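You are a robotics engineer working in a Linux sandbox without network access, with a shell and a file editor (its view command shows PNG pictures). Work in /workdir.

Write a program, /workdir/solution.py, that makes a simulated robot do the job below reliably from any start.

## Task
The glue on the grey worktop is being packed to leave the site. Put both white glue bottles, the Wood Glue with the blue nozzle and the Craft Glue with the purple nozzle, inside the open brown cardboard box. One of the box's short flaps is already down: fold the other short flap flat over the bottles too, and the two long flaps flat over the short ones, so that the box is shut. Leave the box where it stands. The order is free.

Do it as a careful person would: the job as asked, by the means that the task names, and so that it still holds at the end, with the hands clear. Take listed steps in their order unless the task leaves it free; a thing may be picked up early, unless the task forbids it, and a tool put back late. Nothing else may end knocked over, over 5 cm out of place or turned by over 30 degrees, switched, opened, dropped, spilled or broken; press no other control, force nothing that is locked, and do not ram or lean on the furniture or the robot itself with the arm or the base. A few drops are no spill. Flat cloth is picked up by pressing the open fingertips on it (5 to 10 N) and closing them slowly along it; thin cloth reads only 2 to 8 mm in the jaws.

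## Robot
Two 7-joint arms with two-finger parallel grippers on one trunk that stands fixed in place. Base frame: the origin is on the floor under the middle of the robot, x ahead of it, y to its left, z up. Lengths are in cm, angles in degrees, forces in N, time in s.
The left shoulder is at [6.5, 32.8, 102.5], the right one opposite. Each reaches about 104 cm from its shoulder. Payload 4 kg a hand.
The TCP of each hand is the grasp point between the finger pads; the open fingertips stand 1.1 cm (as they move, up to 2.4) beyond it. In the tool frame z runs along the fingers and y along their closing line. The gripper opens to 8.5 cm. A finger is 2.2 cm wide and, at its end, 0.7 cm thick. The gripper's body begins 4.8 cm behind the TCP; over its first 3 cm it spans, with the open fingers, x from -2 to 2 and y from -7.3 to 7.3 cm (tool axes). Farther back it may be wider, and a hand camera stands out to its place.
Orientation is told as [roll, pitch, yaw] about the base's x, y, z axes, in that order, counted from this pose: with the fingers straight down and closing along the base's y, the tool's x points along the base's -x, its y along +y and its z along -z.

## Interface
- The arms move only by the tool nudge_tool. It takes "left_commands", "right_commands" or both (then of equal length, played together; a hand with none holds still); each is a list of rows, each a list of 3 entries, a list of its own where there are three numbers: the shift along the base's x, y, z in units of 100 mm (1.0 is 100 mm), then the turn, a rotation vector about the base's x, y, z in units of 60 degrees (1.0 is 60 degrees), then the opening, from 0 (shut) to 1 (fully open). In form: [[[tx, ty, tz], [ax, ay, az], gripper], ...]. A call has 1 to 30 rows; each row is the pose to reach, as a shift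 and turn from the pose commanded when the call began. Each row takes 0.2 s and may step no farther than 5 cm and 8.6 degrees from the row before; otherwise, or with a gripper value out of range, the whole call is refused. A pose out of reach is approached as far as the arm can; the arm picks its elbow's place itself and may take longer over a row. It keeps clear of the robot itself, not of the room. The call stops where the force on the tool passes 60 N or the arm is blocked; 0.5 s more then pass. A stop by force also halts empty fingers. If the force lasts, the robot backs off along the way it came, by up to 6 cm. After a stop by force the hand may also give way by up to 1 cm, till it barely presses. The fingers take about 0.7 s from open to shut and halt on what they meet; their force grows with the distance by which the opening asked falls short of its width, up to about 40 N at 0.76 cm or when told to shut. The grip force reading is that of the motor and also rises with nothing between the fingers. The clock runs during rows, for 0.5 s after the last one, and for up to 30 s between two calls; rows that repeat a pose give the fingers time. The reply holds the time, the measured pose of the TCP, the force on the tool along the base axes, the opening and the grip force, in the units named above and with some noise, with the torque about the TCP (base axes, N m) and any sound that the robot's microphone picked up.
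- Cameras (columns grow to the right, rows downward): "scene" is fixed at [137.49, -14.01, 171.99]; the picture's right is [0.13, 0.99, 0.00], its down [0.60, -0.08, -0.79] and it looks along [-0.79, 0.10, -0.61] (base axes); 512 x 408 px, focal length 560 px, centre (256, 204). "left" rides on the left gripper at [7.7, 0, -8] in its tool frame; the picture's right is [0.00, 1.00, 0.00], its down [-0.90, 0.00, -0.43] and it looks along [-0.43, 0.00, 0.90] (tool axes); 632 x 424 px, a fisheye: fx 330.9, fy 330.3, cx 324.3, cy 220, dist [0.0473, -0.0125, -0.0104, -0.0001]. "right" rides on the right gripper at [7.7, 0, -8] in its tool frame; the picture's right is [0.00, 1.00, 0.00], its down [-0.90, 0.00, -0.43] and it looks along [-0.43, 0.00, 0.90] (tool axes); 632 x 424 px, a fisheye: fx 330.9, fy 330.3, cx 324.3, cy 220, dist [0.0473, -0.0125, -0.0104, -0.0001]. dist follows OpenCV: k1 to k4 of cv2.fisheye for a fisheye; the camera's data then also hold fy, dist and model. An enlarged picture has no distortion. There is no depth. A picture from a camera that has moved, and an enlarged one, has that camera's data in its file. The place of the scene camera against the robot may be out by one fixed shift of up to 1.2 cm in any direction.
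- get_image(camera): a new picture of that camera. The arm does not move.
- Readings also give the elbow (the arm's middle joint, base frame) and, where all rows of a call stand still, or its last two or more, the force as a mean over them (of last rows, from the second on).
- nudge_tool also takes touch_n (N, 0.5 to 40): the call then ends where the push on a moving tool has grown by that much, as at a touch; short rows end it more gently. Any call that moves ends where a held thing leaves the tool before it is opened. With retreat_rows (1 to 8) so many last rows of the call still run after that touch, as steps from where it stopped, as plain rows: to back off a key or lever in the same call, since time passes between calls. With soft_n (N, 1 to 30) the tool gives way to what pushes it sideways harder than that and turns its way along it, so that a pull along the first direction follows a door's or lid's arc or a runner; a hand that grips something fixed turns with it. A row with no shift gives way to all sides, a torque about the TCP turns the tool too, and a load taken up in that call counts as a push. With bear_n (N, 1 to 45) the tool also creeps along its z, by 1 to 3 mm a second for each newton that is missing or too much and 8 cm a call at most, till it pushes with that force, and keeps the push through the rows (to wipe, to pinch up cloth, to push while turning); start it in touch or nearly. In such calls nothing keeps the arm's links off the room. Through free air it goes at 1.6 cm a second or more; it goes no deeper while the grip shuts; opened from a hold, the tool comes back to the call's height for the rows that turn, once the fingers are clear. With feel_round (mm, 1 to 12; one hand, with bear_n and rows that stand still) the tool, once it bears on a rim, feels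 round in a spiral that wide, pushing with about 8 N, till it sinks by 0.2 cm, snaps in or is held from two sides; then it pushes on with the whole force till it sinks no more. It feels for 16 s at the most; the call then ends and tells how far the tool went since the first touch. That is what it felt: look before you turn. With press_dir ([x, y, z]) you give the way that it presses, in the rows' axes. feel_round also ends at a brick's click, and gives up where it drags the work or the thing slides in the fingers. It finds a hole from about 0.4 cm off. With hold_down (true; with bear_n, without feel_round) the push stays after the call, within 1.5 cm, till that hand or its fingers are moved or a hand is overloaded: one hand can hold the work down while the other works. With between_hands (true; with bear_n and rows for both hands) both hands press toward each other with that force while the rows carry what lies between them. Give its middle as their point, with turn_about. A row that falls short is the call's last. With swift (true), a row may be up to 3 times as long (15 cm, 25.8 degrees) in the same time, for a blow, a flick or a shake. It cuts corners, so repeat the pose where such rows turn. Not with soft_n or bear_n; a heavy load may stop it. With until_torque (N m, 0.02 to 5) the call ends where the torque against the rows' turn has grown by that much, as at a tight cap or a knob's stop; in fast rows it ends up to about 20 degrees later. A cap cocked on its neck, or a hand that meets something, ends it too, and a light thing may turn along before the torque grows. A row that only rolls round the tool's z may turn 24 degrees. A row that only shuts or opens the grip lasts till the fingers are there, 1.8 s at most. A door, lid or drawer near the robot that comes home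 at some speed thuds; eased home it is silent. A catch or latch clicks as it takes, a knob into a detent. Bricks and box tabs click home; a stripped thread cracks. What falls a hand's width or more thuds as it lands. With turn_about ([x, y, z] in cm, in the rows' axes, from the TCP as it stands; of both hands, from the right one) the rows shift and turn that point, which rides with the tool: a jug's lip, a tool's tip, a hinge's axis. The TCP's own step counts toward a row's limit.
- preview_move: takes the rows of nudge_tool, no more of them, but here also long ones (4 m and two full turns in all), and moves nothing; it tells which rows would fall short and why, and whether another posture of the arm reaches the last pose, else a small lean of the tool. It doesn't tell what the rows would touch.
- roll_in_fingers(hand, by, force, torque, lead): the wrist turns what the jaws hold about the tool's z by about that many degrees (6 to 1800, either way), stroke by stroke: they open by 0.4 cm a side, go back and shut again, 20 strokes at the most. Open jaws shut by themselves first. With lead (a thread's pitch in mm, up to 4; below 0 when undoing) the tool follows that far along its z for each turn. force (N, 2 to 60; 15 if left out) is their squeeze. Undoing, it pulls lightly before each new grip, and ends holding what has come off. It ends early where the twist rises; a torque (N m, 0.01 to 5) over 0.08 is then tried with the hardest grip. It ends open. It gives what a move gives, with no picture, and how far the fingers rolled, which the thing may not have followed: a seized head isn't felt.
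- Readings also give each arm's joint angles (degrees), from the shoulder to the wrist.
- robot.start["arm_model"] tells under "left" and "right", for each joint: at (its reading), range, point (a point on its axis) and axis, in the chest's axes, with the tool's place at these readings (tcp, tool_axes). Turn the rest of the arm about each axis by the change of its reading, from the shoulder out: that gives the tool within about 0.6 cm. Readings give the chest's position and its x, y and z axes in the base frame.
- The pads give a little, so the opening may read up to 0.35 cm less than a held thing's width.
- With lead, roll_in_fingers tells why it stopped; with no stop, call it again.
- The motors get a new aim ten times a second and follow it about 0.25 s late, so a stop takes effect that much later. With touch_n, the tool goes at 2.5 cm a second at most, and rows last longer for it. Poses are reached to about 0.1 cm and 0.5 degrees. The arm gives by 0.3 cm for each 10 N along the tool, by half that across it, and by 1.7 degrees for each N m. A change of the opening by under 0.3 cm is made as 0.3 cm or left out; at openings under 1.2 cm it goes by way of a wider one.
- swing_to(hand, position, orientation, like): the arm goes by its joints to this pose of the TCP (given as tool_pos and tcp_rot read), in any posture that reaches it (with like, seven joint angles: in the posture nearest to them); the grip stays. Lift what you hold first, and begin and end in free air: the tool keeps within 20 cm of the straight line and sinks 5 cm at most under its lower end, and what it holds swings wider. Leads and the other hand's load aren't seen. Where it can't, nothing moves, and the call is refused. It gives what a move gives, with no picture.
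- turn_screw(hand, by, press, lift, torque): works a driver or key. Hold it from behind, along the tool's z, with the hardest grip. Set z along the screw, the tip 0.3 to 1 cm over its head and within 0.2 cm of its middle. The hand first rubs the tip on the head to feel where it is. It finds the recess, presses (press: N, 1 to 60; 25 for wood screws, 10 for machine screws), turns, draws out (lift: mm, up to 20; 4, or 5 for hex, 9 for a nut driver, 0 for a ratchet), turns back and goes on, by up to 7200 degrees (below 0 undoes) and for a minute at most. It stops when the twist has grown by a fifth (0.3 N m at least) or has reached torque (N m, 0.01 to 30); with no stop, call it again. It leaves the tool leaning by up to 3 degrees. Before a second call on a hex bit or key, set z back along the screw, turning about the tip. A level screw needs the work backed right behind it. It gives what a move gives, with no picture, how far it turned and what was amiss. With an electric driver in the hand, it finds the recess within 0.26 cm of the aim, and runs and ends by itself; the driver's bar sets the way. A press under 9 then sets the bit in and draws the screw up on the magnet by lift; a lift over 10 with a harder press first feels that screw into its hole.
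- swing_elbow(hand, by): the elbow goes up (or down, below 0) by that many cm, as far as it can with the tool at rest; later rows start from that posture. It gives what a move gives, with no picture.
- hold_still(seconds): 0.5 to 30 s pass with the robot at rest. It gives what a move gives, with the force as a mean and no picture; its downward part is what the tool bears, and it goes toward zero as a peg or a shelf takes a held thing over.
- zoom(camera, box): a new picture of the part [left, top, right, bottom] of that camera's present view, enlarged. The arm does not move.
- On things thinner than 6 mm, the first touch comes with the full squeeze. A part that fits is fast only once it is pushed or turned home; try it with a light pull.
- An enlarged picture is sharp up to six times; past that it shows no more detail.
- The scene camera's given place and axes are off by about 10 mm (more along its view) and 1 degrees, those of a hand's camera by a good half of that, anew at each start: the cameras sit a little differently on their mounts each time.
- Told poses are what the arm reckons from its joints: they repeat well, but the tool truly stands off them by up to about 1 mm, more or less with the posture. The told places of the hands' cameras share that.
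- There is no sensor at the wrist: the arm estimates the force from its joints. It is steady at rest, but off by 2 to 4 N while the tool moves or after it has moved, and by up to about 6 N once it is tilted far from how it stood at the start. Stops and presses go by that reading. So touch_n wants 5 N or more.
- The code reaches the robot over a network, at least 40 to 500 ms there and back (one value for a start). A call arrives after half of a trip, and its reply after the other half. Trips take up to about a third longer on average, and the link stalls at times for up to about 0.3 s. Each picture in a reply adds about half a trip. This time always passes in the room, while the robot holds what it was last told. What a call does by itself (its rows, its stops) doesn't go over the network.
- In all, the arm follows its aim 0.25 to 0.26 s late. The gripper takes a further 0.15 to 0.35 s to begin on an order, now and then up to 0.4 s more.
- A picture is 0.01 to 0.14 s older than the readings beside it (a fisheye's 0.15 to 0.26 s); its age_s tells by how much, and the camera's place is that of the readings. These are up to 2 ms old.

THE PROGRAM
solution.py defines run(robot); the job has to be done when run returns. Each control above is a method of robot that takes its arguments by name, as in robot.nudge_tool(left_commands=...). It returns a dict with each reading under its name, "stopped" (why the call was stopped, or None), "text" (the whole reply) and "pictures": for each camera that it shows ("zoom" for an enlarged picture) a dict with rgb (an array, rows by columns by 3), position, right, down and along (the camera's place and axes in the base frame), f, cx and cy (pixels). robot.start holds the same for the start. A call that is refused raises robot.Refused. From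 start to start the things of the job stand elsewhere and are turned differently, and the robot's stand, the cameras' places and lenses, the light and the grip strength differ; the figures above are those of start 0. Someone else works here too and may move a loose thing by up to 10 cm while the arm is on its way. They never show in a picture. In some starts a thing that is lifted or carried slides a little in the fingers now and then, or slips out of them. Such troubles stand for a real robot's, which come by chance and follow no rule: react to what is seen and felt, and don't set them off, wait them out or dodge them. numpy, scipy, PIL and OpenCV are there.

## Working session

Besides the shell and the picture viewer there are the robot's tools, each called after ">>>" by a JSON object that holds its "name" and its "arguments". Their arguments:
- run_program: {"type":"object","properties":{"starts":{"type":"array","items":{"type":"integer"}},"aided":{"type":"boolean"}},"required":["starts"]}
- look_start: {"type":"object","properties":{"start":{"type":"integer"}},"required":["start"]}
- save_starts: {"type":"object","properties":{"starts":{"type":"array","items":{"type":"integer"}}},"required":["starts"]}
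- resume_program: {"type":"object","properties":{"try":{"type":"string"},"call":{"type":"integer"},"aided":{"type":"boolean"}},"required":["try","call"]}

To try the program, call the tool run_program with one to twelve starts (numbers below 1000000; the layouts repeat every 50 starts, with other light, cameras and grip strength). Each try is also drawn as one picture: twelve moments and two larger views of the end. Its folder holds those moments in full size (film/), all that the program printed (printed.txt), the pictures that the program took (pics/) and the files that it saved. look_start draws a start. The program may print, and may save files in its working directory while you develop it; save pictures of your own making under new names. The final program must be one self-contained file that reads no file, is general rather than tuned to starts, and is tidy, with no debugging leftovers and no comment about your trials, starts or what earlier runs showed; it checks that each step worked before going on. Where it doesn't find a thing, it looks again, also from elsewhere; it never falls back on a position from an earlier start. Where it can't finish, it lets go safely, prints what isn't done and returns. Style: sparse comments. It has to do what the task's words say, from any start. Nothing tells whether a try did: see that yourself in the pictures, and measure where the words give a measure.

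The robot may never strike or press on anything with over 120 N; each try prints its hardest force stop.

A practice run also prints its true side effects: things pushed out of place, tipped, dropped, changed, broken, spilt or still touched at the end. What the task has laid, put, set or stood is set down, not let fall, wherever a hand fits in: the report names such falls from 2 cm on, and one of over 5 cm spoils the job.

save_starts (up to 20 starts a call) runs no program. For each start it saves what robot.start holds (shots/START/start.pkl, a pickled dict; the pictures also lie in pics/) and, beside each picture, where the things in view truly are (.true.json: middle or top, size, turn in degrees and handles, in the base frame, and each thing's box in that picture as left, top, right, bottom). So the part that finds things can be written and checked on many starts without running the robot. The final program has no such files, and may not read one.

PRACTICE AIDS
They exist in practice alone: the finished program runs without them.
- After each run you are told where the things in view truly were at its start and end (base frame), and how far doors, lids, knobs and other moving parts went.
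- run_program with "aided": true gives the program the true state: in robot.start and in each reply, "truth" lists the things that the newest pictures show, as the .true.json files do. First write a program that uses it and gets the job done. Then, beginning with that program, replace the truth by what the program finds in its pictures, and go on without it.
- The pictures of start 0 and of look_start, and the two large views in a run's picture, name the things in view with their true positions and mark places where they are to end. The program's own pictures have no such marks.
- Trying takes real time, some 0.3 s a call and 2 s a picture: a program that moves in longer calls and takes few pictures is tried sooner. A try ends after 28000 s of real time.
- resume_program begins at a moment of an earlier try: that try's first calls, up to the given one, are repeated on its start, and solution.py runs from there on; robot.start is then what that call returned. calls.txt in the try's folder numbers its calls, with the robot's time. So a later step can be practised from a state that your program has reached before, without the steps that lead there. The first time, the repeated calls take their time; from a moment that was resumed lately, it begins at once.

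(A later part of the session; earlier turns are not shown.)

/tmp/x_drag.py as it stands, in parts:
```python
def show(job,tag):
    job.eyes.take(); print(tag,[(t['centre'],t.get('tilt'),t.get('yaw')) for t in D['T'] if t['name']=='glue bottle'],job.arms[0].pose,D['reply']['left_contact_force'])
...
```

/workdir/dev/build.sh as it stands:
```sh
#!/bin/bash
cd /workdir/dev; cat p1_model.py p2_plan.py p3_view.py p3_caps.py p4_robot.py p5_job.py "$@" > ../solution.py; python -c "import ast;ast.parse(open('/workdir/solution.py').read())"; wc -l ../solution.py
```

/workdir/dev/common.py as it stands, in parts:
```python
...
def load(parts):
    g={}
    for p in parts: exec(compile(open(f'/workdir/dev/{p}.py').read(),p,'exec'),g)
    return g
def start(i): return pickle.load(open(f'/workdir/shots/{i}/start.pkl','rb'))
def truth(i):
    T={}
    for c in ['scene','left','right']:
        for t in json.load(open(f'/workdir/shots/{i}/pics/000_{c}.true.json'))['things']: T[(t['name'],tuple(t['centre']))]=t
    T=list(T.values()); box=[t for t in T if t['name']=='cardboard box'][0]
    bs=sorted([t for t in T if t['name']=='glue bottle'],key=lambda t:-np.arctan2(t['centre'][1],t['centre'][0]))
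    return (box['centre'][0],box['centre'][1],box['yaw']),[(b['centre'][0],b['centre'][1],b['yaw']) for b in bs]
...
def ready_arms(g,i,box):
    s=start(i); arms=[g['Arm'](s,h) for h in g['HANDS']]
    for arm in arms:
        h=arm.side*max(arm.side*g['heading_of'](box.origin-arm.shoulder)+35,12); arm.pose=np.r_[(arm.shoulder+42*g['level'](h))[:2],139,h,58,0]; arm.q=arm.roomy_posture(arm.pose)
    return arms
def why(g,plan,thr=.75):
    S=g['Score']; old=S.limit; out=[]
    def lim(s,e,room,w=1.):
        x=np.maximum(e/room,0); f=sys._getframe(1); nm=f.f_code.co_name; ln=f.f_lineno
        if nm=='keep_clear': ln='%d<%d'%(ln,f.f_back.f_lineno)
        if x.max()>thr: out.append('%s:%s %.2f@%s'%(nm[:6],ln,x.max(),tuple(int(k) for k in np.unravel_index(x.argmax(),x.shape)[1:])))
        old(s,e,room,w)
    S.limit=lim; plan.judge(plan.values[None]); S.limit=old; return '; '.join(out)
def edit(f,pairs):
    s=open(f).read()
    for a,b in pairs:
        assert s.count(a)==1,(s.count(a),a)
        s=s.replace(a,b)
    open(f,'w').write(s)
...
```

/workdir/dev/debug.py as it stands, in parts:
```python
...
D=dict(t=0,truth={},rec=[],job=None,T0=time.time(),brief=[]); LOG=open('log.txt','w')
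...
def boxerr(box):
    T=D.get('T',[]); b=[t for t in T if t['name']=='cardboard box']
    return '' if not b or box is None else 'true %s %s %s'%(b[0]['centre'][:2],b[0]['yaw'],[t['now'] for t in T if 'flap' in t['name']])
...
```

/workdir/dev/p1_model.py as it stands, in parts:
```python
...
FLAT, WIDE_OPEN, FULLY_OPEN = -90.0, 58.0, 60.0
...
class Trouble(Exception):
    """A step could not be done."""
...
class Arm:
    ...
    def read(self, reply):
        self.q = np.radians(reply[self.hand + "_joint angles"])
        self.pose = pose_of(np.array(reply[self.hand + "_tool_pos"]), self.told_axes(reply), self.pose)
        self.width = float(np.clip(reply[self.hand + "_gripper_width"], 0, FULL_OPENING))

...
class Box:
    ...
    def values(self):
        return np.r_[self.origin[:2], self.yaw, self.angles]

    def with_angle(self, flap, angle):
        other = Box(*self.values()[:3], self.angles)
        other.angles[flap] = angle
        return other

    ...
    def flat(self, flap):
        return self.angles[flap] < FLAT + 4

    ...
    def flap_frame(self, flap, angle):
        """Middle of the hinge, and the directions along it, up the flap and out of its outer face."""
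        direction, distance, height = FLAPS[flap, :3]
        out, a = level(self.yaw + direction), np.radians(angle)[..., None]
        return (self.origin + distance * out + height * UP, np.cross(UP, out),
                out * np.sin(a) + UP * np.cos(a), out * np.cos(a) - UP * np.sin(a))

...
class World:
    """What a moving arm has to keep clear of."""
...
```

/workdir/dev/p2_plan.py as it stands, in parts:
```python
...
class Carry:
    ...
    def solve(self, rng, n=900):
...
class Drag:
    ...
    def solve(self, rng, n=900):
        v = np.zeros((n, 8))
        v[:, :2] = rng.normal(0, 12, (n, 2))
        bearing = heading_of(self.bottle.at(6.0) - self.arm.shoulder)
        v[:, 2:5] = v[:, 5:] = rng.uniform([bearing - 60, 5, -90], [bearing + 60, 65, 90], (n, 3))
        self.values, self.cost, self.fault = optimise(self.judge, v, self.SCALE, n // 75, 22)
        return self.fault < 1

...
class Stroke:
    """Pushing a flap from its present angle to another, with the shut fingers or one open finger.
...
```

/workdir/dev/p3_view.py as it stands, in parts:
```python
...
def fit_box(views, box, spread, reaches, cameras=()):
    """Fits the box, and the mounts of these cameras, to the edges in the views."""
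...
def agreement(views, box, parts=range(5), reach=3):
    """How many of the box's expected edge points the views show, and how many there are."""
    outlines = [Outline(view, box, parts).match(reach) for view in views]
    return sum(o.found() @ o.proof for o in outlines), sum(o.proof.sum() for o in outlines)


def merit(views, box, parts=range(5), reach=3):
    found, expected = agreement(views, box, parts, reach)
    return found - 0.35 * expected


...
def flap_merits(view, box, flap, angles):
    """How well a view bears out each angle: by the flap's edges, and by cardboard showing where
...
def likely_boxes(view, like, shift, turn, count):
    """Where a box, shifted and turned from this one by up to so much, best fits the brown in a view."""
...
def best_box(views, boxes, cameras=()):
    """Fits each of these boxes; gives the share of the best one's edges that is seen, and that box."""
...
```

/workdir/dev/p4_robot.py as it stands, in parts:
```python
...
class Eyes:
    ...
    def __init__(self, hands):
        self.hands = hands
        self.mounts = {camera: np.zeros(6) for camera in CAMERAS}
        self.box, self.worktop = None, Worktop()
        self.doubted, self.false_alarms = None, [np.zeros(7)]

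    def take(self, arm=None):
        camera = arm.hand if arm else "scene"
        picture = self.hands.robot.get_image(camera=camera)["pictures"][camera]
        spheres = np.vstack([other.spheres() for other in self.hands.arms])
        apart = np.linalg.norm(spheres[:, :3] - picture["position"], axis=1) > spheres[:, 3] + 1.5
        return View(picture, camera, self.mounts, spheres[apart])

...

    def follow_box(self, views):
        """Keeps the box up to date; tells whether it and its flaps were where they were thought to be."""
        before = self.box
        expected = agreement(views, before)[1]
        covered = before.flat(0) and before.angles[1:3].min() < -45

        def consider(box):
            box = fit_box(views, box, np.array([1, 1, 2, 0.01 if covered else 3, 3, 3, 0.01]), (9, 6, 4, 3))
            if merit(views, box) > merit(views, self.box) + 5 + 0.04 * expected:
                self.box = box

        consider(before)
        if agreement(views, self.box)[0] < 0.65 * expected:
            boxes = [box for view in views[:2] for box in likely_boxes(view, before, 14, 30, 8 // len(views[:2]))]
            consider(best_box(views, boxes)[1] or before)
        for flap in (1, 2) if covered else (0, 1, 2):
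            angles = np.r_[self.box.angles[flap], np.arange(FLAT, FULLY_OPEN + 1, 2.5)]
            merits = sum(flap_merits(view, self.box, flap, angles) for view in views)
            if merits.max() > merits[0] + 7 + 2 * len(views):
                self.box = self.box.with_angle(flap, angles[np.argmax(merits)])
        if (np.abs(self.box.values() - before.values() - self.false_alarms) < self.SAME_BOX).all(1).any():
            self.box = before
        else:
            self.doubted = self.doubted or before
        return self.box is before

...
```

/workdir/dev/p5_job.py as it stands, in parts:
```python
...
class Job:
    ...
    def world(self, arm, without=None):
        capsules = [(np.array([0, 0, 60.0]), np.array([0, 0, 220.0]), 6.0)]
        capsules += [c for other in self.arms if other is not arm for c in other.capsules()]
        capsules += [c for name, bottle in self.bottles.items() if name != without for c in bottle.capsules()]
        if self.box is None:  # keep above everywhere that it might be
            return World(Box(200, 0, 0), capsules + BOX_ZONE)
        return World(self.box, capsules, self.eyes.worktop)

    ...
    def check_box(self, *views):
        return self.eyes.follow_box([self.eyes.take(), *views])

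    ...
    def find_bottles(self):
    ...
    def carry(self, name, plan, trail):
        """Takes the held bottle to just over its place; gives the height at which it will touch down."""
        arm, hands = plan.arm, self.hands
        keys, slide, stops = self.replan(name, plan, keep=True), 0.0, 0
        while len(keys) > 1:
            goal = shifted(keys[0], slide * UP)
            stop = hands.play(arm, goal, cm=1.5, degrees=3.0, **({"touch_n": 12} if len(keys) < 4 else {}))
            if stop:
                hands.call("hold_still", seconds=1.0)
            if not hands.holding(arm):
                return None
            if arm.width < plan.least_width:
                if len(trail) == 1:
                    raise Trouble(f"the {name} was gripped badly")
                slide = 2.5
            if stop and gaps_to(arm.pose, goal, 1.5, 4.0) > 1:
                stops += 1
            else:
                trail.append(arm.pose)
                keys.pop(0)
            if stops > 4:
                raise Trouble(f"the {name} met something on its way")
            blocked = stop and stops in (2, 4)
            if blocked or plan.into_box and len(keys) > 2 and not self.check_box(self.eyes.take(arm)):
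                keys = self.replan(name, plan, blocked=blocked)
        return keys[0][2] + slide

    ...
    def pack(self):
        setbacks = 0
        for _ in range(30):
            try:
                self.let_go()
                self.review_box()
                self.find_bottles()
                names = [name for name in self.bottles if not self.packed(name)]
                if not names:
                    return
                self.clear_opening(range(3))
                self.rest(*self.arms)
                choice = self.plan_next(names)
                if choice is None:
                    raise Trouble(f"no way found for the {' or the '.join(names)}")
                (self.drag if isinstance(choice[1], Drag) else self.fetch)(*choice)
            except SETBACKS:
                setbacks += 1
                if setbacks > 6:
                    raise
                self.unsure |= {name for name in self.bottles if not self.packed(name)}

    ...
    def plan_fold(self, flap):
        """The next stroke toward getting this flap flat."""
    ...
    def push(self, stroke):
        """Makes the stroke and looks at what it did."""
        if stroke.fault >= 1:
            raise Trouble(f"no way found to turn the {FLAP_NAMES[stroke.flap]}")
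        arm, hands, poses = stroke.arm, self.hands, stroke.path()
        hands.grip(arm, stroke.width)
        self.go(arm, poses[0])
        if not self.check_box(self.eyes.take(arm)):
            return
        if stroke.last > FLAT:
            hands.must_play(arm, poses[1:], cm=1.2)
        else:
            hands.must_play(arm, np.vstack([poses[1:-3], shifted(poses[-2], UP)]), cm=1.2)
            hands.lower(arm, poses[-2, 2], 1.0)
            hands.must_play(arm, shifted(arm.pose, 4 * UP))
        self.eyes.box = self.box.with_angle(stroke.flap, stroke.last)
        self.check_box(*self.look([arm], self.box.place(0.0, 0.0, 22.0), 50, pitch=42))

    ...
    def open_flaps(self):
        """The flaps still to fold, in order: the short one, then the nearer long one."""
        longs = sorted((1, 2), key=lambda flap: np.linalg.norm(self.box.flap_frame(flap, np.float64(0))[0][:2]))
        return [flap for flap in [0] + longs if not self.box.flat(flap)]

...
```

```bash
cd /workdir/dev; sed -n '/^class Box/,/^class Bottle/p' p1_model.py | grep -n -A4 "def flat\|def with_angle\|def values\|def __init__"; sed -n '/^class World/,$p' p1_model.py; sed -n 25,104p p2_plan.py; sed -n 435,447p p2_plan.py; grep -n "false_alarms\|follow_box\|doubted" *.py | grep -v "^p[45]_"
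```

```text
2:    def __init__(self, x, y, yaw, angles=(30.0, 45.0, 45.0, FLAT)):
3-        self.origin = np.array([x, y, WORKTOP])
4-        self.yaw = yaw
5-        self.angles = np.array(angles, float)
6-        self.axes = np.column_stack([level(yaw), level(yaw + 90), UP])
--
9:    def values(self):
10-        return np.r_[self.origin[:2], self.yaw, self.angles]
11-
12:    def with_angle(self, flap, angle):
13-        other = Box(*self.values()[:3], self.angles)
14-        other.angles[flap] = angle
15-        return other
16-
--
20:    def flat(self, flap):
21-        return self.angles[flap] < FLAT + 4
22-
23-    def local(self, points):
24-        return (points - self.origin) @ self.axes
class World:
    """What a moving arm has to keep clear of."""

    def __init__(self, box, capsules=(), worktop=None):
        self.box, self.capsules, self.worktop = box, list(capsules), worktop

    def plus(self, capsules):
        return World(self.box, self.capsules + list(capsules), self.worktop)

    def distance(self, points, skip=None):
        """For points laid out as [..., xyz, n]; the worktop itself is left out."""
        x, y, z = (np.ascontiguousarray(points[..., i, :], np.float32) for i in range(3))
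        nearest = self.box.distance(x, y, z, skip)
        for a, b, radius in self.capsules:
            low, high = (np.minimum(a, b) - radius - 9).tolist(), (np.maximum(a, b) + radius + 9).tolist()
            near = np.nonzero((x > low[0]) & (x < high[0]) & (y > low[1]) & (y < high[1]) & (z < high[2]))
            p = np.stack([x[near], y[near], z[near]], -1) - a
            p -= np.clip(p @ (b - a) / ((b - a) @ (b - a)), 0, 1)[:, None] * (b - a)
            nearest[near] = np.minimum(nearest[near], np.sqrt(np.einsum("ij,ij->i", p, p)) - radius)
        return nearest

def optimise(judge, seeds, scale, keep=8, rounds=18):
    """Levenberg-Marquardt from the best seeds; gives values, cost and fault of the best result."""
    size = seeds.shape[1]
    cost = np.concatenate([judge(seeds[i:i + 300]).total() for i in range(0, len(seeds), 300)])
    order = np.argsort(cost)[:keep]
    best, cost, damping = seeds[order], cost[order], np.full(len(order), 3.0)
    probes = np.vstack([np.zeros(size), 0.02 * np.diag(scale)])
    factors = np.array([0.1, 0.5, 3.0, 30.0])
    for turn in range(rounds):
        n, rows, before = len(best), np.arange(len(best)), cost
        r = judge((best[:, None] + probes).reshape(-1, size)).residuals().reshape(n, size + 1, -1)
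        jac = (r[:, 1:] - r[:, :1]) / 0.02
        normal = (jac @ jac.transpose(0, 2, 1)).astype(float)
        slope = (jac @ r[:, 0, :, None]).astype(float)
        tries = damping[:, None] * factors
        steps = np.linalg.solve(normal[:, None] + tries[..., None, None] * np.eye(size), -slope[:, None])[..., 0]
        steps /= np.maximum(1, np.abs(steps).max(-1, keepdims=True) / 1.5)
        trials = best[:, None] + steps * scale
        costs = judge(trials.reshape(-1, size)).total().reshape(n, -1)
        pick = costs.argmin(1)
        better = costs[rows, pick] < cost
        best = np.where(better[:, None], trials[rows, pick], best)
        cost = np.minimum(costs[rows, pick], cost)
        damping = np.clip(np.where(better, tries[rows, pick], damping * 30), 0.05, 1e5)
        if turn > 3 and (before - cost).max() < 0.01 * cost.min():
            break
        if turn % 4 == 3 and n > 2:
            order = np.argsort(cost)[:max(2, n * 2 // 3)]
            best, cost, damping = best[order], cost[order], damping[order]
    fault = judge(best).fault
    k = np.argmin(cost + 1e3 * (fault >= 1))
    return best[k], cost[k], fault[k]


def carried(poses, spheres):
    """Base-frame middles of tool-frame spheres, as [candidate, step, xyz, sphere]."""
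    axes, middles = axes_of(poses).astype(np.float32), spheres[..., :3].astype(np.float32)
    turned = axes.reshape(len(poses), -1, 3) @ np.swapaxes(middles, -1, -2)
    return turned.reshape(*poses.shape[:2], 3, -1) + poses[..., :3, None].astype(np.float32)


def keep_clear(score, world, points, radii, margin=(3.0, 0.8), skip=None, floor=True):
    """margin: the gap that is wanted and the gap that is needed."""
    radii, (wanted, needed) = np.float32(radii), (np.float32(m) for m in margin)
    score.limit(wanted - (world.distance(points, skip) - radii), wanted - needed, 0.5)
    if floor:
        score.limit(0.8 - (points[..., 2, :] - radii - WORKTOP).min(-1), 0.8)
    if world.worktop is not None:
        score.limit(2.0 - (world.worktop.distance(points) - radii), 3.5, 0.8)


LINK_STOPS = np.array([0.0, 0.25, 0.45, 0.62, 0.8])


def link_spheres(arm, elbows, wrists):
    fore = elbows[..., None] + (wrists - elbows)[..., None] * LINK_STOPS
    upper = elbows[..., None] + (arm.shoulder - elbows)[..., None] * LINK_STOPS[1:3]
    return np.concatenate([fore, upper], -1), np.array([6.5, 5.0, 4.8, 4.8, 4.8, 5.5, 5.5])


def judge_arm(score, arm, q, poses, world):
    """Reach, joint ranges and links along the paths; gives the joint angles."""
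    wrists = poses[..., :3] - WRIST_BACK * axes_of(poses)[..., 2]
    stretch = np.linalg.norm(wrists - arm.shoulder, axis=-1)
    score.limit(stretch - (STRETCH - 2.2), 2.2)
    score.limit(36.0 - stretch, 8.0)
    joints, elbows = arm.follow(q, poses)
    beyond = np.maximum(joints - arm.range[:, 1], arm.range[:, 0] - joints)
    score.limit(np.degrees(beyond[..., [0, 1, 2, 4, 6]]) + 25, 21.0, 0.7)
    score.limit(np.degrees(beyond[..., 5]) + 12, 10.0, 0.7)
    score.cost(0.03 * np.maximum(20 - np.degrees(np.abs(joints[..., 5])), 0))
    score.cost(1.2 * np.diff(joints, axis=1))
    keep_clear(score, world, *link_spheres(arm, elbows, wrists), margin=(5.0, 1.5))
    return joints


def lead_in(arm, poses, steps=8):
    """Joint angles after a straight move to each of the poses."""
    keys = np.stack([np.broadcast_to(arm.pose, poses.shape), poses], 1)
    return arm.follow(arm.q, between(keys, [steps]))[0][:, -1]
def rank(plan):
    return plan.cost + 1e3 * (plan.fault >= 1)


def difficulty(route):
    return sum(rank(plan) + 1 for plan in route)


def best_of(plans, rng, n=900):
    for plan in plans:
        plan.solve(rng, n)
    return min(plans, key=rank)

debug.py:45:wrap_(Eyes,'follow_box',lambda r,s,v: (not r or np.any(D['b0']!=s.box.values())) and log('BOX' if not r else 'box',len(v),D['b0'],'>',s.box.values(),boxerr(s.box),brief=not r),lambda s,v: D.__setitem__('b0',s.box.values()))
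debug.py:58:wrap_(Eyes,'settle_box',lambda r,s,v: log('settled',s.box.values(),'false alarms',len(s.false_alarms)-1,brief=True))
mock.py:58:    E.take=lambda arm=None: V(arm); E.calibrate=lambda v: True; E.follow_box=lambda v: True; E.settle_box=lambda v: None; E.map_worktop=lambda *a: None
t_follow.py:4:    E=Eyes(None); E.box=box; E.follow_box(V); return E.box
t_shift.py:10:        E.box=Box(*(box.origin+d)[:2],box.yaw+rng.uniform(-15,15),box.angles); E.follow_box([r['view']])
```

```bash
cd /workdir/dev; python - <<'EOF'
from common import *
s=open('p4_robot.py').read(); i=s.index('    def follow_box(self, views):')
s=s[:i]+'''    def refit_box(self, views):
        """Takes up a shift or turn of the box that the views show."""
        before, expected = self.box, agreement(views, self.box)[1]
        spread = np.array([1, 1, 2, 0.01 if before.covered() else 3, 3, 3, 0.01])

        def consider(box):
            box = fit_box(views, box, spread, (9, 6, 4, 3))
            if merit(views, box) > merit(views, self.box) + 5 + 0.04 * expected:
                self.box = box

        consider(before)
        if agreement(views, self.box)[0] < 0.65 * expected:
            boxes = [box for view in views[:2] for box in likely_boxes(view, before, 14, 30, 8 // len(views[:2]))]
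            consider(best_box(views, boxes)[1] or before)
        if (np.abs(self.box.values() - before.values() - self.false_alarms) < self.SAME_BOX).all(1).any():
            self.box = before

    def turned_flaps(self, views, allowance):
        """Each flap that seems to stand otherwise than was thought, its angle, and how strongly it seems so."""
        for flap in (1, 2) if self.box.covered() else (0, 1, 2):
            angles = np.r_[self.box.angles[flap], np.arange(FLAT, FULLY_OPEN + 1, 2.5)]
            merits = sum(flap_merits(view, self.box, flap, angles) for view in views)
            angle, gain = angles[np.argmax(merits)], merits.max() - merits[0]
            if abs(angle - angles[0]) >= 5 and gain > 7 + 2 * len(views) + allowance[flap]:
                yield flap, angle, gain

    def set_flap(self, flap, angle):
        self.box, self.flap_doubts[flap] = self.box.with_angle(flap, angle), 0.0

    def follow_box(self, views):
        """Keeps the box's place up to date; tells whether it and its flaps were as they were thought to be."""
        before = self.box
        self.refit_box(views)
        unchanged = self.box is before
        # a flap that is seen edge-on or in shadow is easily misread, so a few views only raise a doubt
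        for flap, _, gain in self.turned_flaps(views, self.flap_doubts):
            self.flap_doubts[flap], unchanged = gain, False
        if not unchanged:
            self.doubted = self.doubted or before
        return unchanged

    def settle_box(self, views):
        """Decides from many views whether a change that a few of them showed is real."""
        before, change = self.doubted, self.box.values() - self.doubted.values()
        self.box = max(before, self.box, key=lambda box: merit(views, box))
        self.refit_box(views)
        for flap, angle, _ in self.turned_flaps(views, np.zeros(3)):
            self.set_flap(flap, angle)
        if (np.abs(self.box.values() - before.values()) < self.SAME_BOX).all():
            self.false_alarms.append(change)
        self.doubted = None
'''
open('p4_robot.py','w').write(s)
edit('p4_robot.py',[("self.doubted, self.false_alarms = None, [np.zeros(7)]","self.doubted, self.false_alarms, self.flap_doubts = None, [np.zeros(7)], np.zeros(3)")])
edit('p1_model.py',[("""        return self.angles[flap] < FLAT + 4
""","""        return self.angles[flap] < FLAT + 4

    def covered(self):
        \"\"\"Whether a long flap lies over the short ones.\"\"\"
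        return self.flat(0) and self.angles[1:3].min() < -45
""")])
edit('p5_job.py',[("""            if blocked or plan.into_box and len(keys) > 2 and not self.check_box(self.eyes.take(arm)):
                keys""","""            changed = plan.into_box and len(keys) > 2 and not self.check_box(self.eyes.take(arm))
            if changed and self.box is plan.world.box:
                raise Trouble("a flap may have been knocked")
            if blocked or changed:
                keys"""),
("""                self.find_bottles()
                names""","""                self.find_bottles()
                if self.eyes.doubted:
                    continue
                names"""),
("self.eyes.box = self.box.with_angle(stroke.flap, stroke.last)","self.eyes.set_flap(stroke.flap, stroke.last)")])
edit('debug.py',[("'>',s.box.values(),boxerr(s.box),brief=not r)","'>',s.box.values() if np.any(D['b0']!=s.box.values()) else s.flap_doubts,boxerr(s.box),brief=not r)")])
EOF
./build.sh; cat mock.py; cat moved.py force.py
```

```text
2146 ../solution.py
"""kinematic mock: checks Job logic + planning on the 50 layouts; argv: slip prob, layouts"""
from common import *
import traceback
g=load(['p1_model','p2_plan','p3_view','p3_caps','p4_robot','p5_job']); globals().update(g)
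class V:
    def __init__(s,arm): s.arm=arm; s.eye=arm.pose[:3]+axes_of(arm.pose)@[7.7,0,-8] if arm else np.array([137,-14,172.])
    def shows(s,p,box): return True
class R:
    class Refused(Exception): pass
    def __init__(s,i,p,seed):
        s.i=i; s.start=start(i); s.arms={h:Arm(s.start,h) for h in HANDS}; b,bs=truth(i); s.box=Box(*b); s.B={n:Bottle([*x[:2],104]) for n,x in zip(BOTTLES,bs)}
        s.held=None; s.t=0; s.p=p; s.rng=np.random.default_rng(seed+i); s.log=[]; s.cmd={h:(a.pose[:3].copy(),axes_of(a.pose)) for h,a in s.arms.items()}
    def reply(s,stop=None):
        r={'stopped':stop}
        for h,a in s.arms.items():
            p,A=(v[0] for v in a.forward(a.q[None])[:2]); r[h+'_tool_pos']=p; r[h+'_tcp_rot']=Rotation.from_matrix(A@FINGERS_DOWN).as_euler('xyz',degrees=True); r[h+'_joint angles']=np.degrees(a.q); r[h+'_gripper_width']=a.width
        return r
    def hold_still(s,seconds): return s.reply()
    def swing_elbow(s,hand,by): s.log.append('ELBOW'); return s.reply()
    def swing_to(s,hand,position,orientation,like):
        a=s.arms[hand]; a.q=np.radians(like); s.cmd[hand]=tuple(v[0] for v in a.forward(a.q[None])[:2]); s.t+=2.5; return s.reply()
    def fall(s,n):
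        f=s.B[n].at(7.); rng=s.rng; L=s.box.local(f); inside=(np.abs(L[:2])<BOX_HALF).all(); h=s.B[n].at(0.)[2]-90
        if s.B[n].standing() and h<5: s.B[n]=Bottle([*f[:2],104+.6*inside]); s.log.append('SLIP-stands'); return
        for k in range(500):
            d=level(rng.uniform(0,360)); mid=f+d*rng.uniform(0,1 if not s.B[n].standing() else 0)+d*rng.uniform(5,12)*(1 if s.B[n].standing() else .3)*(1+k/100); mid[2]=92.1+.6*inside; ax=level(heading_of(d)+rng.normal(0,25)); B=Bottle(mid+7*ax,ax)
            m=(np.abs(s.box.local(np.array([B.at(h) for h in(0,5,10,17)]))[:,:2])-BOX_HALF).max(1)
            if ((-m if inside else m)>[3.3,3.3,3.3,.5]).all() and Box(0,0,table_frame(s.i)).local(mid)[0]>52 and all(np.linalg.norm(o.at(2.)-B.at(x))>6.5 for m_,o in s.B.items() if m_!=n for x in(1,7,12)): break
        s.B[n]=B; v=mid-s.arms[s.held[1]].shoulder; s.log.append('SLIP-in' if inside else 'SLIP(r%.0f a%.0f gap%.0f)'%(np.hypot(*v[:2]),wrap(heading_of(ax)-heading_of(v)),(np.abs(s.box.local(mid)[:2])-BOX_HALF).max()))
    def nudge_tool(s,touch_n=None,bear_n=None,press_dir=None,**kw):
        (k,rows),=kw.items(); h=k.split('_')[0]; a=s.arms[h]; p0,A0=s.cmd[h]; s.t+=.7; last=np.zeros(3),Rotation.identity(); assert len(rows)<=30
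        for sh,tu,op in rows:
            rot=Rotation.from_rotvec(np.array(tu)*60,degrees=True); sh=np.array(sh)*10.
            assert np.linalg.norm(sh-last[0])<=5 and np.degrees((rot*last[1].inv()).magnitude())<=8.6; last=sh,rot
            p,A=p0+sh,rot.as_matrix()@A0; s.t+=.2
            for _ in range(3): a.q=np.clip(a.step(a.q[None],p,A[None])[0][0],*a.range.T)
            p,A=(v[0] for v in a.forward(a.q[None])[:2]); dp=p-s.cmd[h][0]; s.cmd[h]=p,A
            if bear_n:
                n=min(s.B,key=lambda n:np.linalg.norm(s.B[n].at(6.)-p)); s.B[n]=Bottle(s.B[n].cap+dp*[1,1,0],s.B[n].axis); continue
            if op>0:
                a.width=op*8.5
                if s.held and s.held[1]==h:
                    b=s.B[s.held[0]]; z=.6*s.box.holds(b.cap); ok=b.axis[2]>.98 and abs(b.cap[2]-104-z)<.6 or abs(b.axis[2])<.15 and b.at(7.)[2]<93+z
                    if not ok: s.log.append('DROPPED %s %s'%(b.cap,b.axis))
                    s.B[s.held[0]]=Bottle([*b.cap[:2],104+z]) if b.standing() else Bottle([*b.cap[:2],92.1+z],b.axis*[1,1,0]); s.held=None
            elif not s.held and a.width>0:
                a.width=0
                for n,b in s.B.items():
                    if np.linalg.norm(b.cap-p)<2.5 or np.linalg.norm(b.at(7.)-p)<2.5: s.held=(n,h,(b.cap-p)@A,b.axis@A); a.width=2.9 if b.standing() else 6.6; s.slip=s.t+s.rng.uniform(2,10) if s.rng.random()<s.p else 1e9
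            if s.held and s.held[1]==h:
                n=s.held[0]; b=s.B[n]=Bottle(p+A@s.held[2],A@s.held[3])
                if s.t>s.slip: s.fall(n); s.held=None; a.width=0; return s.reply('left the tool')
                if touch_n and min(b.at(0.)[2],b.at(7.)[2]-2.1)<90+.6*s.box.holds(b.cap)+.1: return s.reply('touch')
            elif touch_n==5 and (p[2]<96.3 or 110<p[2]<115.5): return s.reply('touch')
        return s.reply()
def go(i,p,seed):
    r=R(i,p,seed); job=Job(r); E=job.eyes; t=time.time()
    E.take=lambda arm=None: V(arm); E.calibrate=lambda v: True; E.follow_box=lambda v: True; E.settle_box=lambda v: None; E.map_worktop=lambda *a: None
    def fb(v): E.box=r.box; E.worktop=fake_worktop(g,i,r.box); return True
    E.find_box=fb; g['missing']=lambda *a: False; g['trued']=lambda b,v: b
    g['sightings']=lambda n,views,box: [(1.5,r.B[n])] if any(v.arm and np.linalg.norm(v.eye-r.B[n].cap)<(55 if len(views)<5 else 99) for v in views) else []
    of,op,ot=job.fetch,job.push,Trouble.__init__
    def fetch(n,p): r.log.append('%s%s:%s%s%.0f/%.2f'%(n[0],p.arm.hand[0],'' if p.by_cap else 'up','' if p.into_box else 'STAGE',p.cost,p.fault)); of(n,p)
    def push(s): r.log.append('f%d%s%s>%.0f:%.0f/%.2f'%(s.flap,s.arm.hand[0],'' if not s.finger else '*',s.last,s.cost,s.fault) if s.fault>.7 or s.last>-90 else 'f%d'%s.flap); op(s)
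    od=job.drag; job.drag=lambda n,p: (r.log.append('%s%s:DRAG%.0f/%.2f'%(n[0],p.arm.hand[0],p.cost,p.fault)),od(n,p))
    job.fetch,job.push=fetch,push; Trouble.__init__=lambda s,m: r.log.append('T['+m+']')
    if os.environ.get('NOSHUT'): job.shut=lambda: None; job.open_flaps=lambda: []
    try: job.work(); job.withdraw()
    except Trouble: pass
    except Exception: traceback.print_exc()
    print(i,'FAIL' if job.left_undone() else 'ok','%.0fs/%.0f'%(r.t,time.time()-t),' '.join(r.log),flush=True); return job,r
if __name__=='__main__':
    for i in sys.argv[2:]: go(int(i),float(sys.argv[1]),int(os.environ.get('S',0)))

# dev only: shifts what is believed, as if the thing had been moved after it was last seen
MR=np.random.default_rng(); MD=set(); _pn=Job.plan_next
def plan_next(s,names):
    for n in names:
        if n not in MD:
            MD.add(n); b=s.bottles[n]
            for _ in range(50):
                c=b.cap+MR.uniform(3,10)*level(MR.uniform(0,360))
                if s.box.distance(*(np.array([v]) for v in c))[0]>9 and np.linalg.norm(c[:2])<98: s.bottles[n]=Bottle(c); log('MOVED',n[0],c-b.cap,brief=True); break
    return _pn(s,names)
Job.plan_next=plan_next
_pf=Job.plan_fold
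def plan_fold(s,flap):
    if 'box' not in MD:
        MD.add('box'); v=s.box.values(); d=MR.uniform(2,7)*level(MR.uniform(0,360))[:2]; s.eyes.box=Box(*(v[:2]+d),v[2]+MR.uniform(-6,6),v[3:]); log('MOVED box',d,brief=True)
    return _pf(s,flap)
Job.plan_fold=plan_fold

# dev only: lets each bottle go once on its first way to the box, to practise the recovery
_play=Hands.play; FR=np.random.default_rng(); FD={}
def play(s,arm,keys,*a,**k):
    f=sys._getframe(1)
    if f.f_code.co_name=='carry' and f.f_locals['plan'].into_box:
        n=f.f_locals['name']; leg=FD.setdefault(n,FR.choice([5,4,3,2],p=[.3,.4,.25,.05]))
        if leg==len(f.f_locals['keys']):
            FD[n]=0; r=_play(s,arm,arm.pose+FR.uniform(.1,1)*(keys-arm.pose),*a,**k)
            if s.holding(arm): s.grip(arm,5.0); s.grip(arm,0.0); log('FORCED')
            return 'left'
    return _play(s,arm,keys,*a,**k)
Hands.play=play
```

```bash
cd /workdir/dev; cat > t_fold.py <<'EOF'
from common import *
g=load(['p1_model','p2_plan','p3_view','p3_caps','p4_robot','p5_job']); globals().update(g)
class Rb:
    def __init__(s,i): s.start=start(i)
def fold(i,box,seed=0,verbose=False):
    job=Job(Rb(i)); job.eyes.box=box; job.rng=np.random.default_rng(seed); out=[]; worst=0
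    for a,b in zip(job.arms,ready_arms(g,i,box)): a.pose,a.q=b.pose,b.q
    fails=0
    while job.open_flaps() and (job.open_flaps()[0]==0 or ALL) and fails<5 and len(out)<12:
        s=job.plan_fold(job.open_flaps()[0]); out.append('f%d%s%s>%.0f:%.1f/%.2f'%(s.flap,s.arm.hand[0],'*'*abs(s.finger),s.last,s.cost,s.fault))
        if verbose and s.fault>.8: out.append('\n      ['+why(g,s)+'] %s\n'%s.values)
        if s.fault<1: job.eyes.set_flap(s.flap,s.last)
        else: fails+=1
    return fails,out
ALL=bool(os.environ.get('ALL'))
if __name__=='__main__':
    for i in map(int,sys.argv[1:]):
        b,_=truth(i); box=Box(*b); h=box.flap_frame(0,np.float64(0))[0]
        if h[0]<75 and not ALL and np.linalg.norm(h[:2])<80: continue
        t=time.time(); f,out=fold(i,box,verbose=os.environ.get('V')); print(i,b,'hinge',h[:2],'%.0fs'%(time.time()-t),*out,flush=True)
EOF
time (python t_fold.py $(seq 0 2 49) > /tmp/a.txt & python t_fold.py $(seq 1 2 49) > /tmp/b.txt; wait); sort -n /tmp/a.txt /tmp/b.txt
```

```text
1 (73.3, 3.7, -10.0) hinge [91.7  0.5] 29s f2l>58:0.0/0.00 f0r*>-20:4.8/0.68 f0r>-90:0.6/0.38
2 (70.5, 12.0, -1.0) hinge [89.2 11.7] 22s f1r>58:0.0/0.00 f0l*>-20:27.1/0.97 f0l>-90:0.7/0.56
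4 (68.1, -3.0, -68.0) hinge [ 75.1 -20.3] 2s f0r>-90:0.2/0.10
6 (70.9, 13.6, -1.0) hinge [89.6 13.3] 75s f0l*>-20:86.2/1.18 f0l*>-20:86.4/1.18 f0l*>-20:86.9/1.18 f0l*>-20:87.7/1.25 f0l*>-20:86.4/1.19
19 (76.3, 17.9, 88.0) hinge [77.  36.6] 1s f0l>-90:0.1/0.08
27 (72.7, -1.6, 79.0) hinge [76.3 16.8] 1s f0l>-90:0.1/0.06
30 (68.3, 10.3, -66.0) hinge [75.9 -6.8] 2s f0r>-90:0.1/0.04
32 (68.0, 16.9, 11.0) hinge [86.4 20.5] 19s f1r>58:0.0/0.00 f0l*>-20:2.8/0.70 f0l>-90:0.3/0.25
33 (75.9, 17.6, -87.0) hinge [76.9 -1.1] 1s f0r>-90:0.1/0.03
35 (65.1, 21.4, -1.0) hinge [83.8 21.1] 33s f1r>58:0.0/0.00 f2l>58:0.0/0.00 f0r*>-20:6.0/0.70 f0l>-90:0.3/0.34
42 (62.1, 10.5, -5.0) hinge [80.7  8.9] 8s f0r*>-20:2.2/0.68 f0l>-90:0.3/0.31
43 (68.4, 8.7, 9.0) hinge [86.9 11.6] 21s f1r>58:0.0/0.00 f0l*>-20:2.2/0.60 f0l>-90:0.3/0.27
45 (65.0, 25.6, 3.0) hinge [83.7 26.6] 24s f1r>58:0.0/0.00 f0l*>-20:10.3/0.73 f0l>-90:0.3/0.32
49 (73.2, 0.9, -75.0) hinge [ 78.  -17.2] 2s f0r>-90:0.1/0.07
real	2m9.217s
user	3m24.825s
sys	0m12.999s
```

```bash
cd /workdir/dev; cat > t_fold2.py <<'EOF'
from t_fold import *
i=int(sys.argv[1]); b,_=truth(i); box=Box(*b,(30,58,58,-90)); rng=np.random.default_rng(int(sys.argv[2]))
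for arm in ready_arms(g,i,box):
    for finger in (0,1,-1):
        for last in (-20.,5.):
            s=Stroke(arm,World(box),0,last,finger); s.solve(rng,1200); print(arm.hand[0],finger,last,'%.1f/%.2f'%(s.cost,s.fault),s.values[:5],why(g,s,.85) if s.fault<1.4 else '',flush=True)
EOF
(python t_fold2.py 6 0 > /tmp/a.txt & python t_fold2.py 2 0 > /tmp/b.txt; wait); cat /tmp/a.txt; echo; cat /tmp/b.txt; grep -n "score.limit\|keep_clear(" p2_plan.py | sed -n '1,9p;/^4[89]\|^5/p' | cut -c1-130; grep -A1 "f0r\*\|f0l\*" ../runs/034_start1556/log.txt ../runs/008_start6/log.txt ../runs/007_start2/log.txt | cut -c1-150
```

```text
l 0 -20.0 68.2/1.11 [ 12.5  11.5 -24.   76.   84.8] judge:504 0.99@(0,); judge:506 1.11@(0,); judge_:89 0.91@(0,); keep_c:69<97 1.01@(0, 2)
l 0 5.0 102.8/1.10 [ 12.5  11.6 -24.3  76.3  80.2] judge:504 0.99@(0,); judge:506 1.10@(0,); judge_:89 0.95@(0,); keep_c:69<97 1.02@(0, 2)
l 1 -20.0 82.6/1.10 [ 12.6   8.6 -26.5  80.4  90.5] keep_c:69<499 1.10@(0, 8); judge:503 0.90@(1, 8); judge:504 1.03@(0,); judge:506 1.01@(0,); judge_:89 0.90@(0,); keep_c:69<97 1.03@(0, 2)
l 1 5.0 126.1/1.06 [ 12.6   9.3 -25.5  80.9  92.4] judge:503 0.95@(1, 8); judge:504 1.06@(0,); judge:506 1.03@(0,); judge_:89 0.90@(0,); keep_c:69<97 0.98@(0, 2)
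l -1 -20.0 35.7/1.03 [ 12.4   8.5 -35.4  76.7 -29.4] judge:503 0.89@(0, 0); judge:504 0.95@(0,); keep_c:69<97 1.03@(0, 2)
l -1 5.0 47.5/1.04 [ 12.4   8.6 -35.4  77.1 -30. ] judge:503 0.87@(0, 0); judge:504 0.94@(0,); keep_c:69<97 1.04@(0, 2)
r 0 -20.0 74.3/1.26 [-12.9  13.   26.2  82.6 -91. ] keep_c:69<499 1.26@(0, 23); judge:504 1.22@(0,); judge:506 0.95@(0,); judge_:89 0.91@(0,)
r 0 5.0 105.8/1.28 [-12.8  12.7  26.   82.  -89.6] keep_c:69<499 1.28@(0, 23); judge:504 1.19@(0,); judge:506 0.95@(0,); judge_:89 0.92@(0,)
r 1 -20.0 37.1/1.02 [-12.5   9.1  33.   81.1  37.5] keep_c:69<499 1.02@(0, 24); judge:504 1.00@(0,); judge_:89 0.92@(0,)
r 1 5.0 50.1/1.05 [-12.5   9.   33.1  81.1  37.7] keep_c:69<499 1.05@(0, 24); judge:504 0.99@(0,); judge_:89 0.92@(0,)
r -1 -20.0 42.0/1.04 [ -12.6    9.6   31.    84.9 -115.9] keep_c:69<499 1.00@(0, 24); judge:504 1.04@(0,); judge_:89 0.94@(0,)
r -1 5.0 57.3/1.06 [ -12.6    9.5   31.3   85.  -114.3] keep_c:69<499 1.06@(0, 24); judge:504 1.03@(0,); judge_:89 0.94@(0,)

l 0 -20.0 53.8/1.06 [ 12.4  11.9 -25.5  76.8  82.1] judge:504 0.94@(0,); judge:506 1.06@(0,); keep_c:69<97 0.94@(0, 2)
l 0 5.0 72.4/1.07 [ 12.4  11.7 -25.3  76.3  82.8] judge:504 0.91@(0,); judge:506 1.07@(0,); judge_:89 0.87@(0,); keep_c:69<97 0.96@(0, 2)
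l 1 -20.0 63.1/0.98 [ 12.5   9.1 -27.3  81.   89.3] keep_c:69<499 0.89@(0, 8); judge:503 0.93@(1, 8); judge:504 0.98@(0,); judge:506 0.98@(0,); judge_:89 0.86@(0,); keep_c:69<97 0.97@(0, 2)
l 1 5.0 94.3/1.02 [ 12.6   9.5 -26.1  80.9  90.6] judge:503 0.98@(1, 8); judge:504 1.02@(0,); judge:506 1.02@(0,); keep_c:69<97 0.90@(0, 2)
l -1 -20.0 26.5/0.99 [ 12.4   9.3 -35.5  79.  -36.5] judge:504 0.91@(0,); keep_c:69<97 0.99@(0, 2)
l -1 5.0 35.9/0.98 [ 12.4   8.6 -36.4  77.1 -32.8] judge:504 0.89@(0,); keep_c:69<97 0.98@(0, 2)
r 0 -20.0 49.4/1.16 [-12.7  13.1  26.6  81.9 -86.7] keep_c:69<499 1.16@(0, 23); judge:504 1.08@(0,); judge:506 0.94@(0,); judge_:89 0.87@(0,)
r 0 5.0 68.2/1.21 [-12.6  13.2  26.7  82.2 -84.8] keep_c:69<499 1.21@(0, 23); judge:504 1.05@(0,); judge:506 0.93@(0,); judge_:89 0.88@(0,)
r 1 -20.0 21.9/0.92 [-12.3   9.4  33.6  81.9  46.5] keep_c:69<499 0.92@(0, 24); judge:504 0.88@(0,); judge_:89 0.86@(0,)
r 1 5.0 29.6/0.93 [-12.3   9.3  34.2  80.6  38.4] keep_c:69<499 0.93@(0, 24); judge:504 0.88@(0,); judge_:89 0.86@(0,)
r -1 -20.0 25.1/0.92 [ -12.4    9.9   31.4   84.9 -114.4] keep_c:69<499 0.92@(0, 24); judge:504 0.91@(0,); judge_:89 0.85@(0,)
r -1 5.0 33.1/0.95 [ -12.3    9.9   31.7   85.  -113.6] keep_c:69<499 0.95@(0, 24); judge:504 0.89@(0,); judge_:89 0.88@(0,)
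66:def keep_clear(score, world, points, radii, margin=(3.0, 0.8), skip=None, floor=True):
69:    score.limit(wanted - (world.distance(points, skip) - radii), wanted - needed, 0.5)
71:        score.limit(0.8 - (points[..., 2, :] - radii - WORKTOP).min(-1), 0.8)
73:        score.limit(2.0 - (world.worktop.distance(points) - radii), 3.5, 0.8)
89:    score.limit(stretch - (STRETCH - 2.2), 2.2)
90:    score.limit(36.0 - stretch, 8.0)
93:    score.limit(np.degrees(beyond[..., [0, 1, 2, 4, 6]]) + 25, 21.0, 0.7)
94:    score.limit(np.degrees(beyond[..., 5]) + 12, 10.0, 0.7)
97:    keep_clear(score, world, *link_spheres(arm, elbows, wrists), margin=(5.0, 1.5))
499:        keep_clear(score, world, points, spheres[:, 3], margin, self.flap)
503:        score.limit(wanted - (gap - spheres[rest, 3]), room, 0.5)
504:        score.limit(2.2 - overlap, 1.6)
505:        score.limit(10.0 - lever, 3.5)
506:        score.limit(1.0 - purchase, 0.55)
508:            score.limit(poses[:, -2, 4] - 45, 25.0)
../runs/034_start1556/log.txt:[487] f0r*>-20:1.02
../runs/034_start1556/log.txt-[487]  call 218 [-12.5   9.   32.4  81.4  40.8]
--
../runs/034_start1556/log.txt:[487] f0r*>-20:1.03
../runs/034_start1556/log.txt-[487]  call 219 [-12.5   9.2  32.7  81.6  39.7]
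--
../runs/034_start1556/log.txt:[487] f0r*>-20:1.00
../runs/034_start1556/log.txt-[487]  call 220 [-12.5   9.   32.5  80.7  36.5]grep: ../runs/008_start6/log.txt: No such file or directory
grep: ../runs/007_start2/log.txt: No such file or directory
```

```bash
cd /workdir/dev; sed -n 107,150p p2_plan.py; python - <<'EOF'
from common import *
B=np.array([truth(i)[0] for i in range(50)])
for lo in (-180,-90,0,90):
    s=np.abs((B[:,2]-lo+180)%360-180)<45; print(lo,s.sum(),[tuple(x) for x in B[s].round().astype(int).tolist()])
EOF
```

```text
def easing(world, ends, spheres, steps, margin):
    """Margins along a path that begin and end at the gaps which the hand has there."""
    gaps = world.distance(carried(ends[None], spheres))[0] - spheres[:, 3]
    progress = np.linspace(0, 1, steps)
    short = np.c_[1 - progress, progress ** 4] @ np.maximum(margin[1] + 0.6 - gaps, 0)
    return margin[0] - short, margin[1] - short


def plan_transit(arm, world, goal, rng):
    """Key poses from the arm's present pose to the goal, or None."""
    spheres, straight = hand_spheres(arm.width), np.array([arm.pose, goal])

    def keys_of(vias):
        ends = np.broadcast_to(straight, (len(vias), 2, 6))
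        return np.concatenate([ends[:, :1], vias.reshape(len(vias), -1, 6), ends[:, 1:]], 1)

    def judge_poses(poses, stride):
        score = Score(len(poses))
        margin = easing(world, straight, spheres, poses.shape[1], (3.5, 0.8))
        points = carried(poses, spheres)
        keep_clear(score, world, points, spheres[:, 3], margin)
        score.cost(0.05 * np.maximum(WORKTOP + 24 - (points[..., 2, :] - spheres[:, 3]).min(-1), 0))
        score.cost(0.08 * np.diff(poses, axis=1) * [1, 1, 1, 0.3, 0.3, 0.3])
        judge_arm(score, arm, arm.q, poses[:, stride - 1::stride], world)
        return score

    def judge(vias):
        return judge_poses(between(keys_of(vias), [12, 18, 12]), 3)

    present_fault = judge_poses(arm.pose[None, None], 1).fault[0] + 0.02
    if judge_poses(finely(straight, 0.6, 1.2)[None], 1).fault[0] < np.clip(present_fault, 0.35, 0.8):
        return straight
    for n in (200, 600, 1200):
        seeds = np.empty((n, 2, 6))
        for k, end in enumerate(straight):
            f = rng.uniform(0, 0.4, (n, 1)) ** 1.5
            size = rng.uniform(0, 1, (n, 1))
            seeds[:, k] = backed(end * (1 - f) + straight[1 - k] * f, size * rng.uniform(0, 22, (n, 1)))
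            seeds[:, k] += size * rng.normal([0, 0, 10, 0, 8, 0], [6, 6, 7, 15, 12, 10], (n, 6))
        vias, _, _ = optimise(judge, seeds.reshape(n, -1), np.tile([4, 4, 4, 12, 12, 15], 2), n // 40, 14)
        keys = keys_of(vias[None])[0]
        if judge_poses(finely(keys, 0.6, 1.2)[None], 1).fault[0] < np.clip(present_fault, 1.0, 1.2):
            return keys
    return None
-180 15 [(73, 5, 180), (73, 5, 180), (78, 5, 180), (78, 5, 180), (73, 9, -178), (78, 0, 180), (48, 49, 157), (78, 0, 180), (73, -6, -177), (83, 5, 180), (73, 0, 180), (83, 0, 180), (78, 0, 180), (78, 0, 180), (83, 5, 180)]
-90 15 [(74, 0, -95), (71, 3, -87), (68, -3, -68), (71, 1, -94), (69, 9, -99), (71, -3, -92), (74, 16, -100), (67, 23, -92), (67, 4, -103), (68, 10, -66), (76, 18, -87), (71, -8, -90), (74, 0, -91), (71, 1, -104), (73, 1, -75)]
0 8 [(73, 4, -10), (70, 12, -1), (71, 14, -1), (68, 17, 11), (65, 21, -1), (62, 10, -5), (68, 9, 9), (65, 26, 3)]
90 12 [(69, 12, 76), (68, 8, 98), (67, 12, 110), (68, 9, 88), (60, -33, 51), (76, 18, 88), (70, -3, 76), (73, -2, 79), (72, 10, 95), (68, -8, 91), (72, 5, 90), (72, -5, 86)]
```

```bash
cd /workdir/dev; cat > t_fold3.py <<'EOF'
from t_fold import *
rng=np.random.default_rng(0)
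for x in map(float,sys.argv[1:]):
    for y in (0,6,13,20):
        row=[]
        for yaw in (-10,0,10):
            box=Box(x,y,yaw,(30,58,58,-90)); S=[Stroke(arm,World(box),0,-20.,f) for arm in ready_arms(g,6,box) for f in (1,-1)]
            for s in S: s.solve(rng,900)
            s=min(S,key=lambda s:s.cost); row.append('%s %5.1f/%.2f'%(s.arm.hand[0],s.cost,s.fault))
        print(x,y,*row,sep='  ',flush=True)
EOF
time (python t_fold3.py 70 74 > /tmp/a.txt & python t_fold3.py 72 > /tmp/b.txt; wait); sort -n /tmp/a.txt /tmp/b.txt
```

```text
70.0  0  r   2.1/0.63  r  11.1/0.77  l   2.0/0.64
70.0  13  r   2.4/0.69  l  19.4/0.87  l   3.5/0.61
70.0  20  r   4.7/0.70  l  35.5/0.99  l   6.4/0.70
70.0  6  r   2.0/0.65  l  12.0/0.79  l   2.5/0.62
72.0  0  r   3.4/0.67  r  26.1/0.93  l   3.3/0.66
72.0  13  r   4.9/0.70  l  45.5/1.06  l   5.3/0.63
72.0  20  r  13.6/0.97  l  72.7/1.13  l   9.5/0.75
72.0  6  r   3.4/0.67  l  28.0/0.92  l   3.9/0.64
74.0  0  r   5.9/0.70  l  81.4/1.20  l   5.9/0.68
74.0  13  r  13.2/0.92  l 106.0/1.22  l   9.2/0.73
74.0  20  r  60.3/1.23  l 265.4/2.39  l  18.5/0.85
74.0  6  r   6.8/0.70  l  82.6/1.17  l   6.4/0.68
real	0m55.379s
user	1m10.490s
sys	0m6.061s
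```

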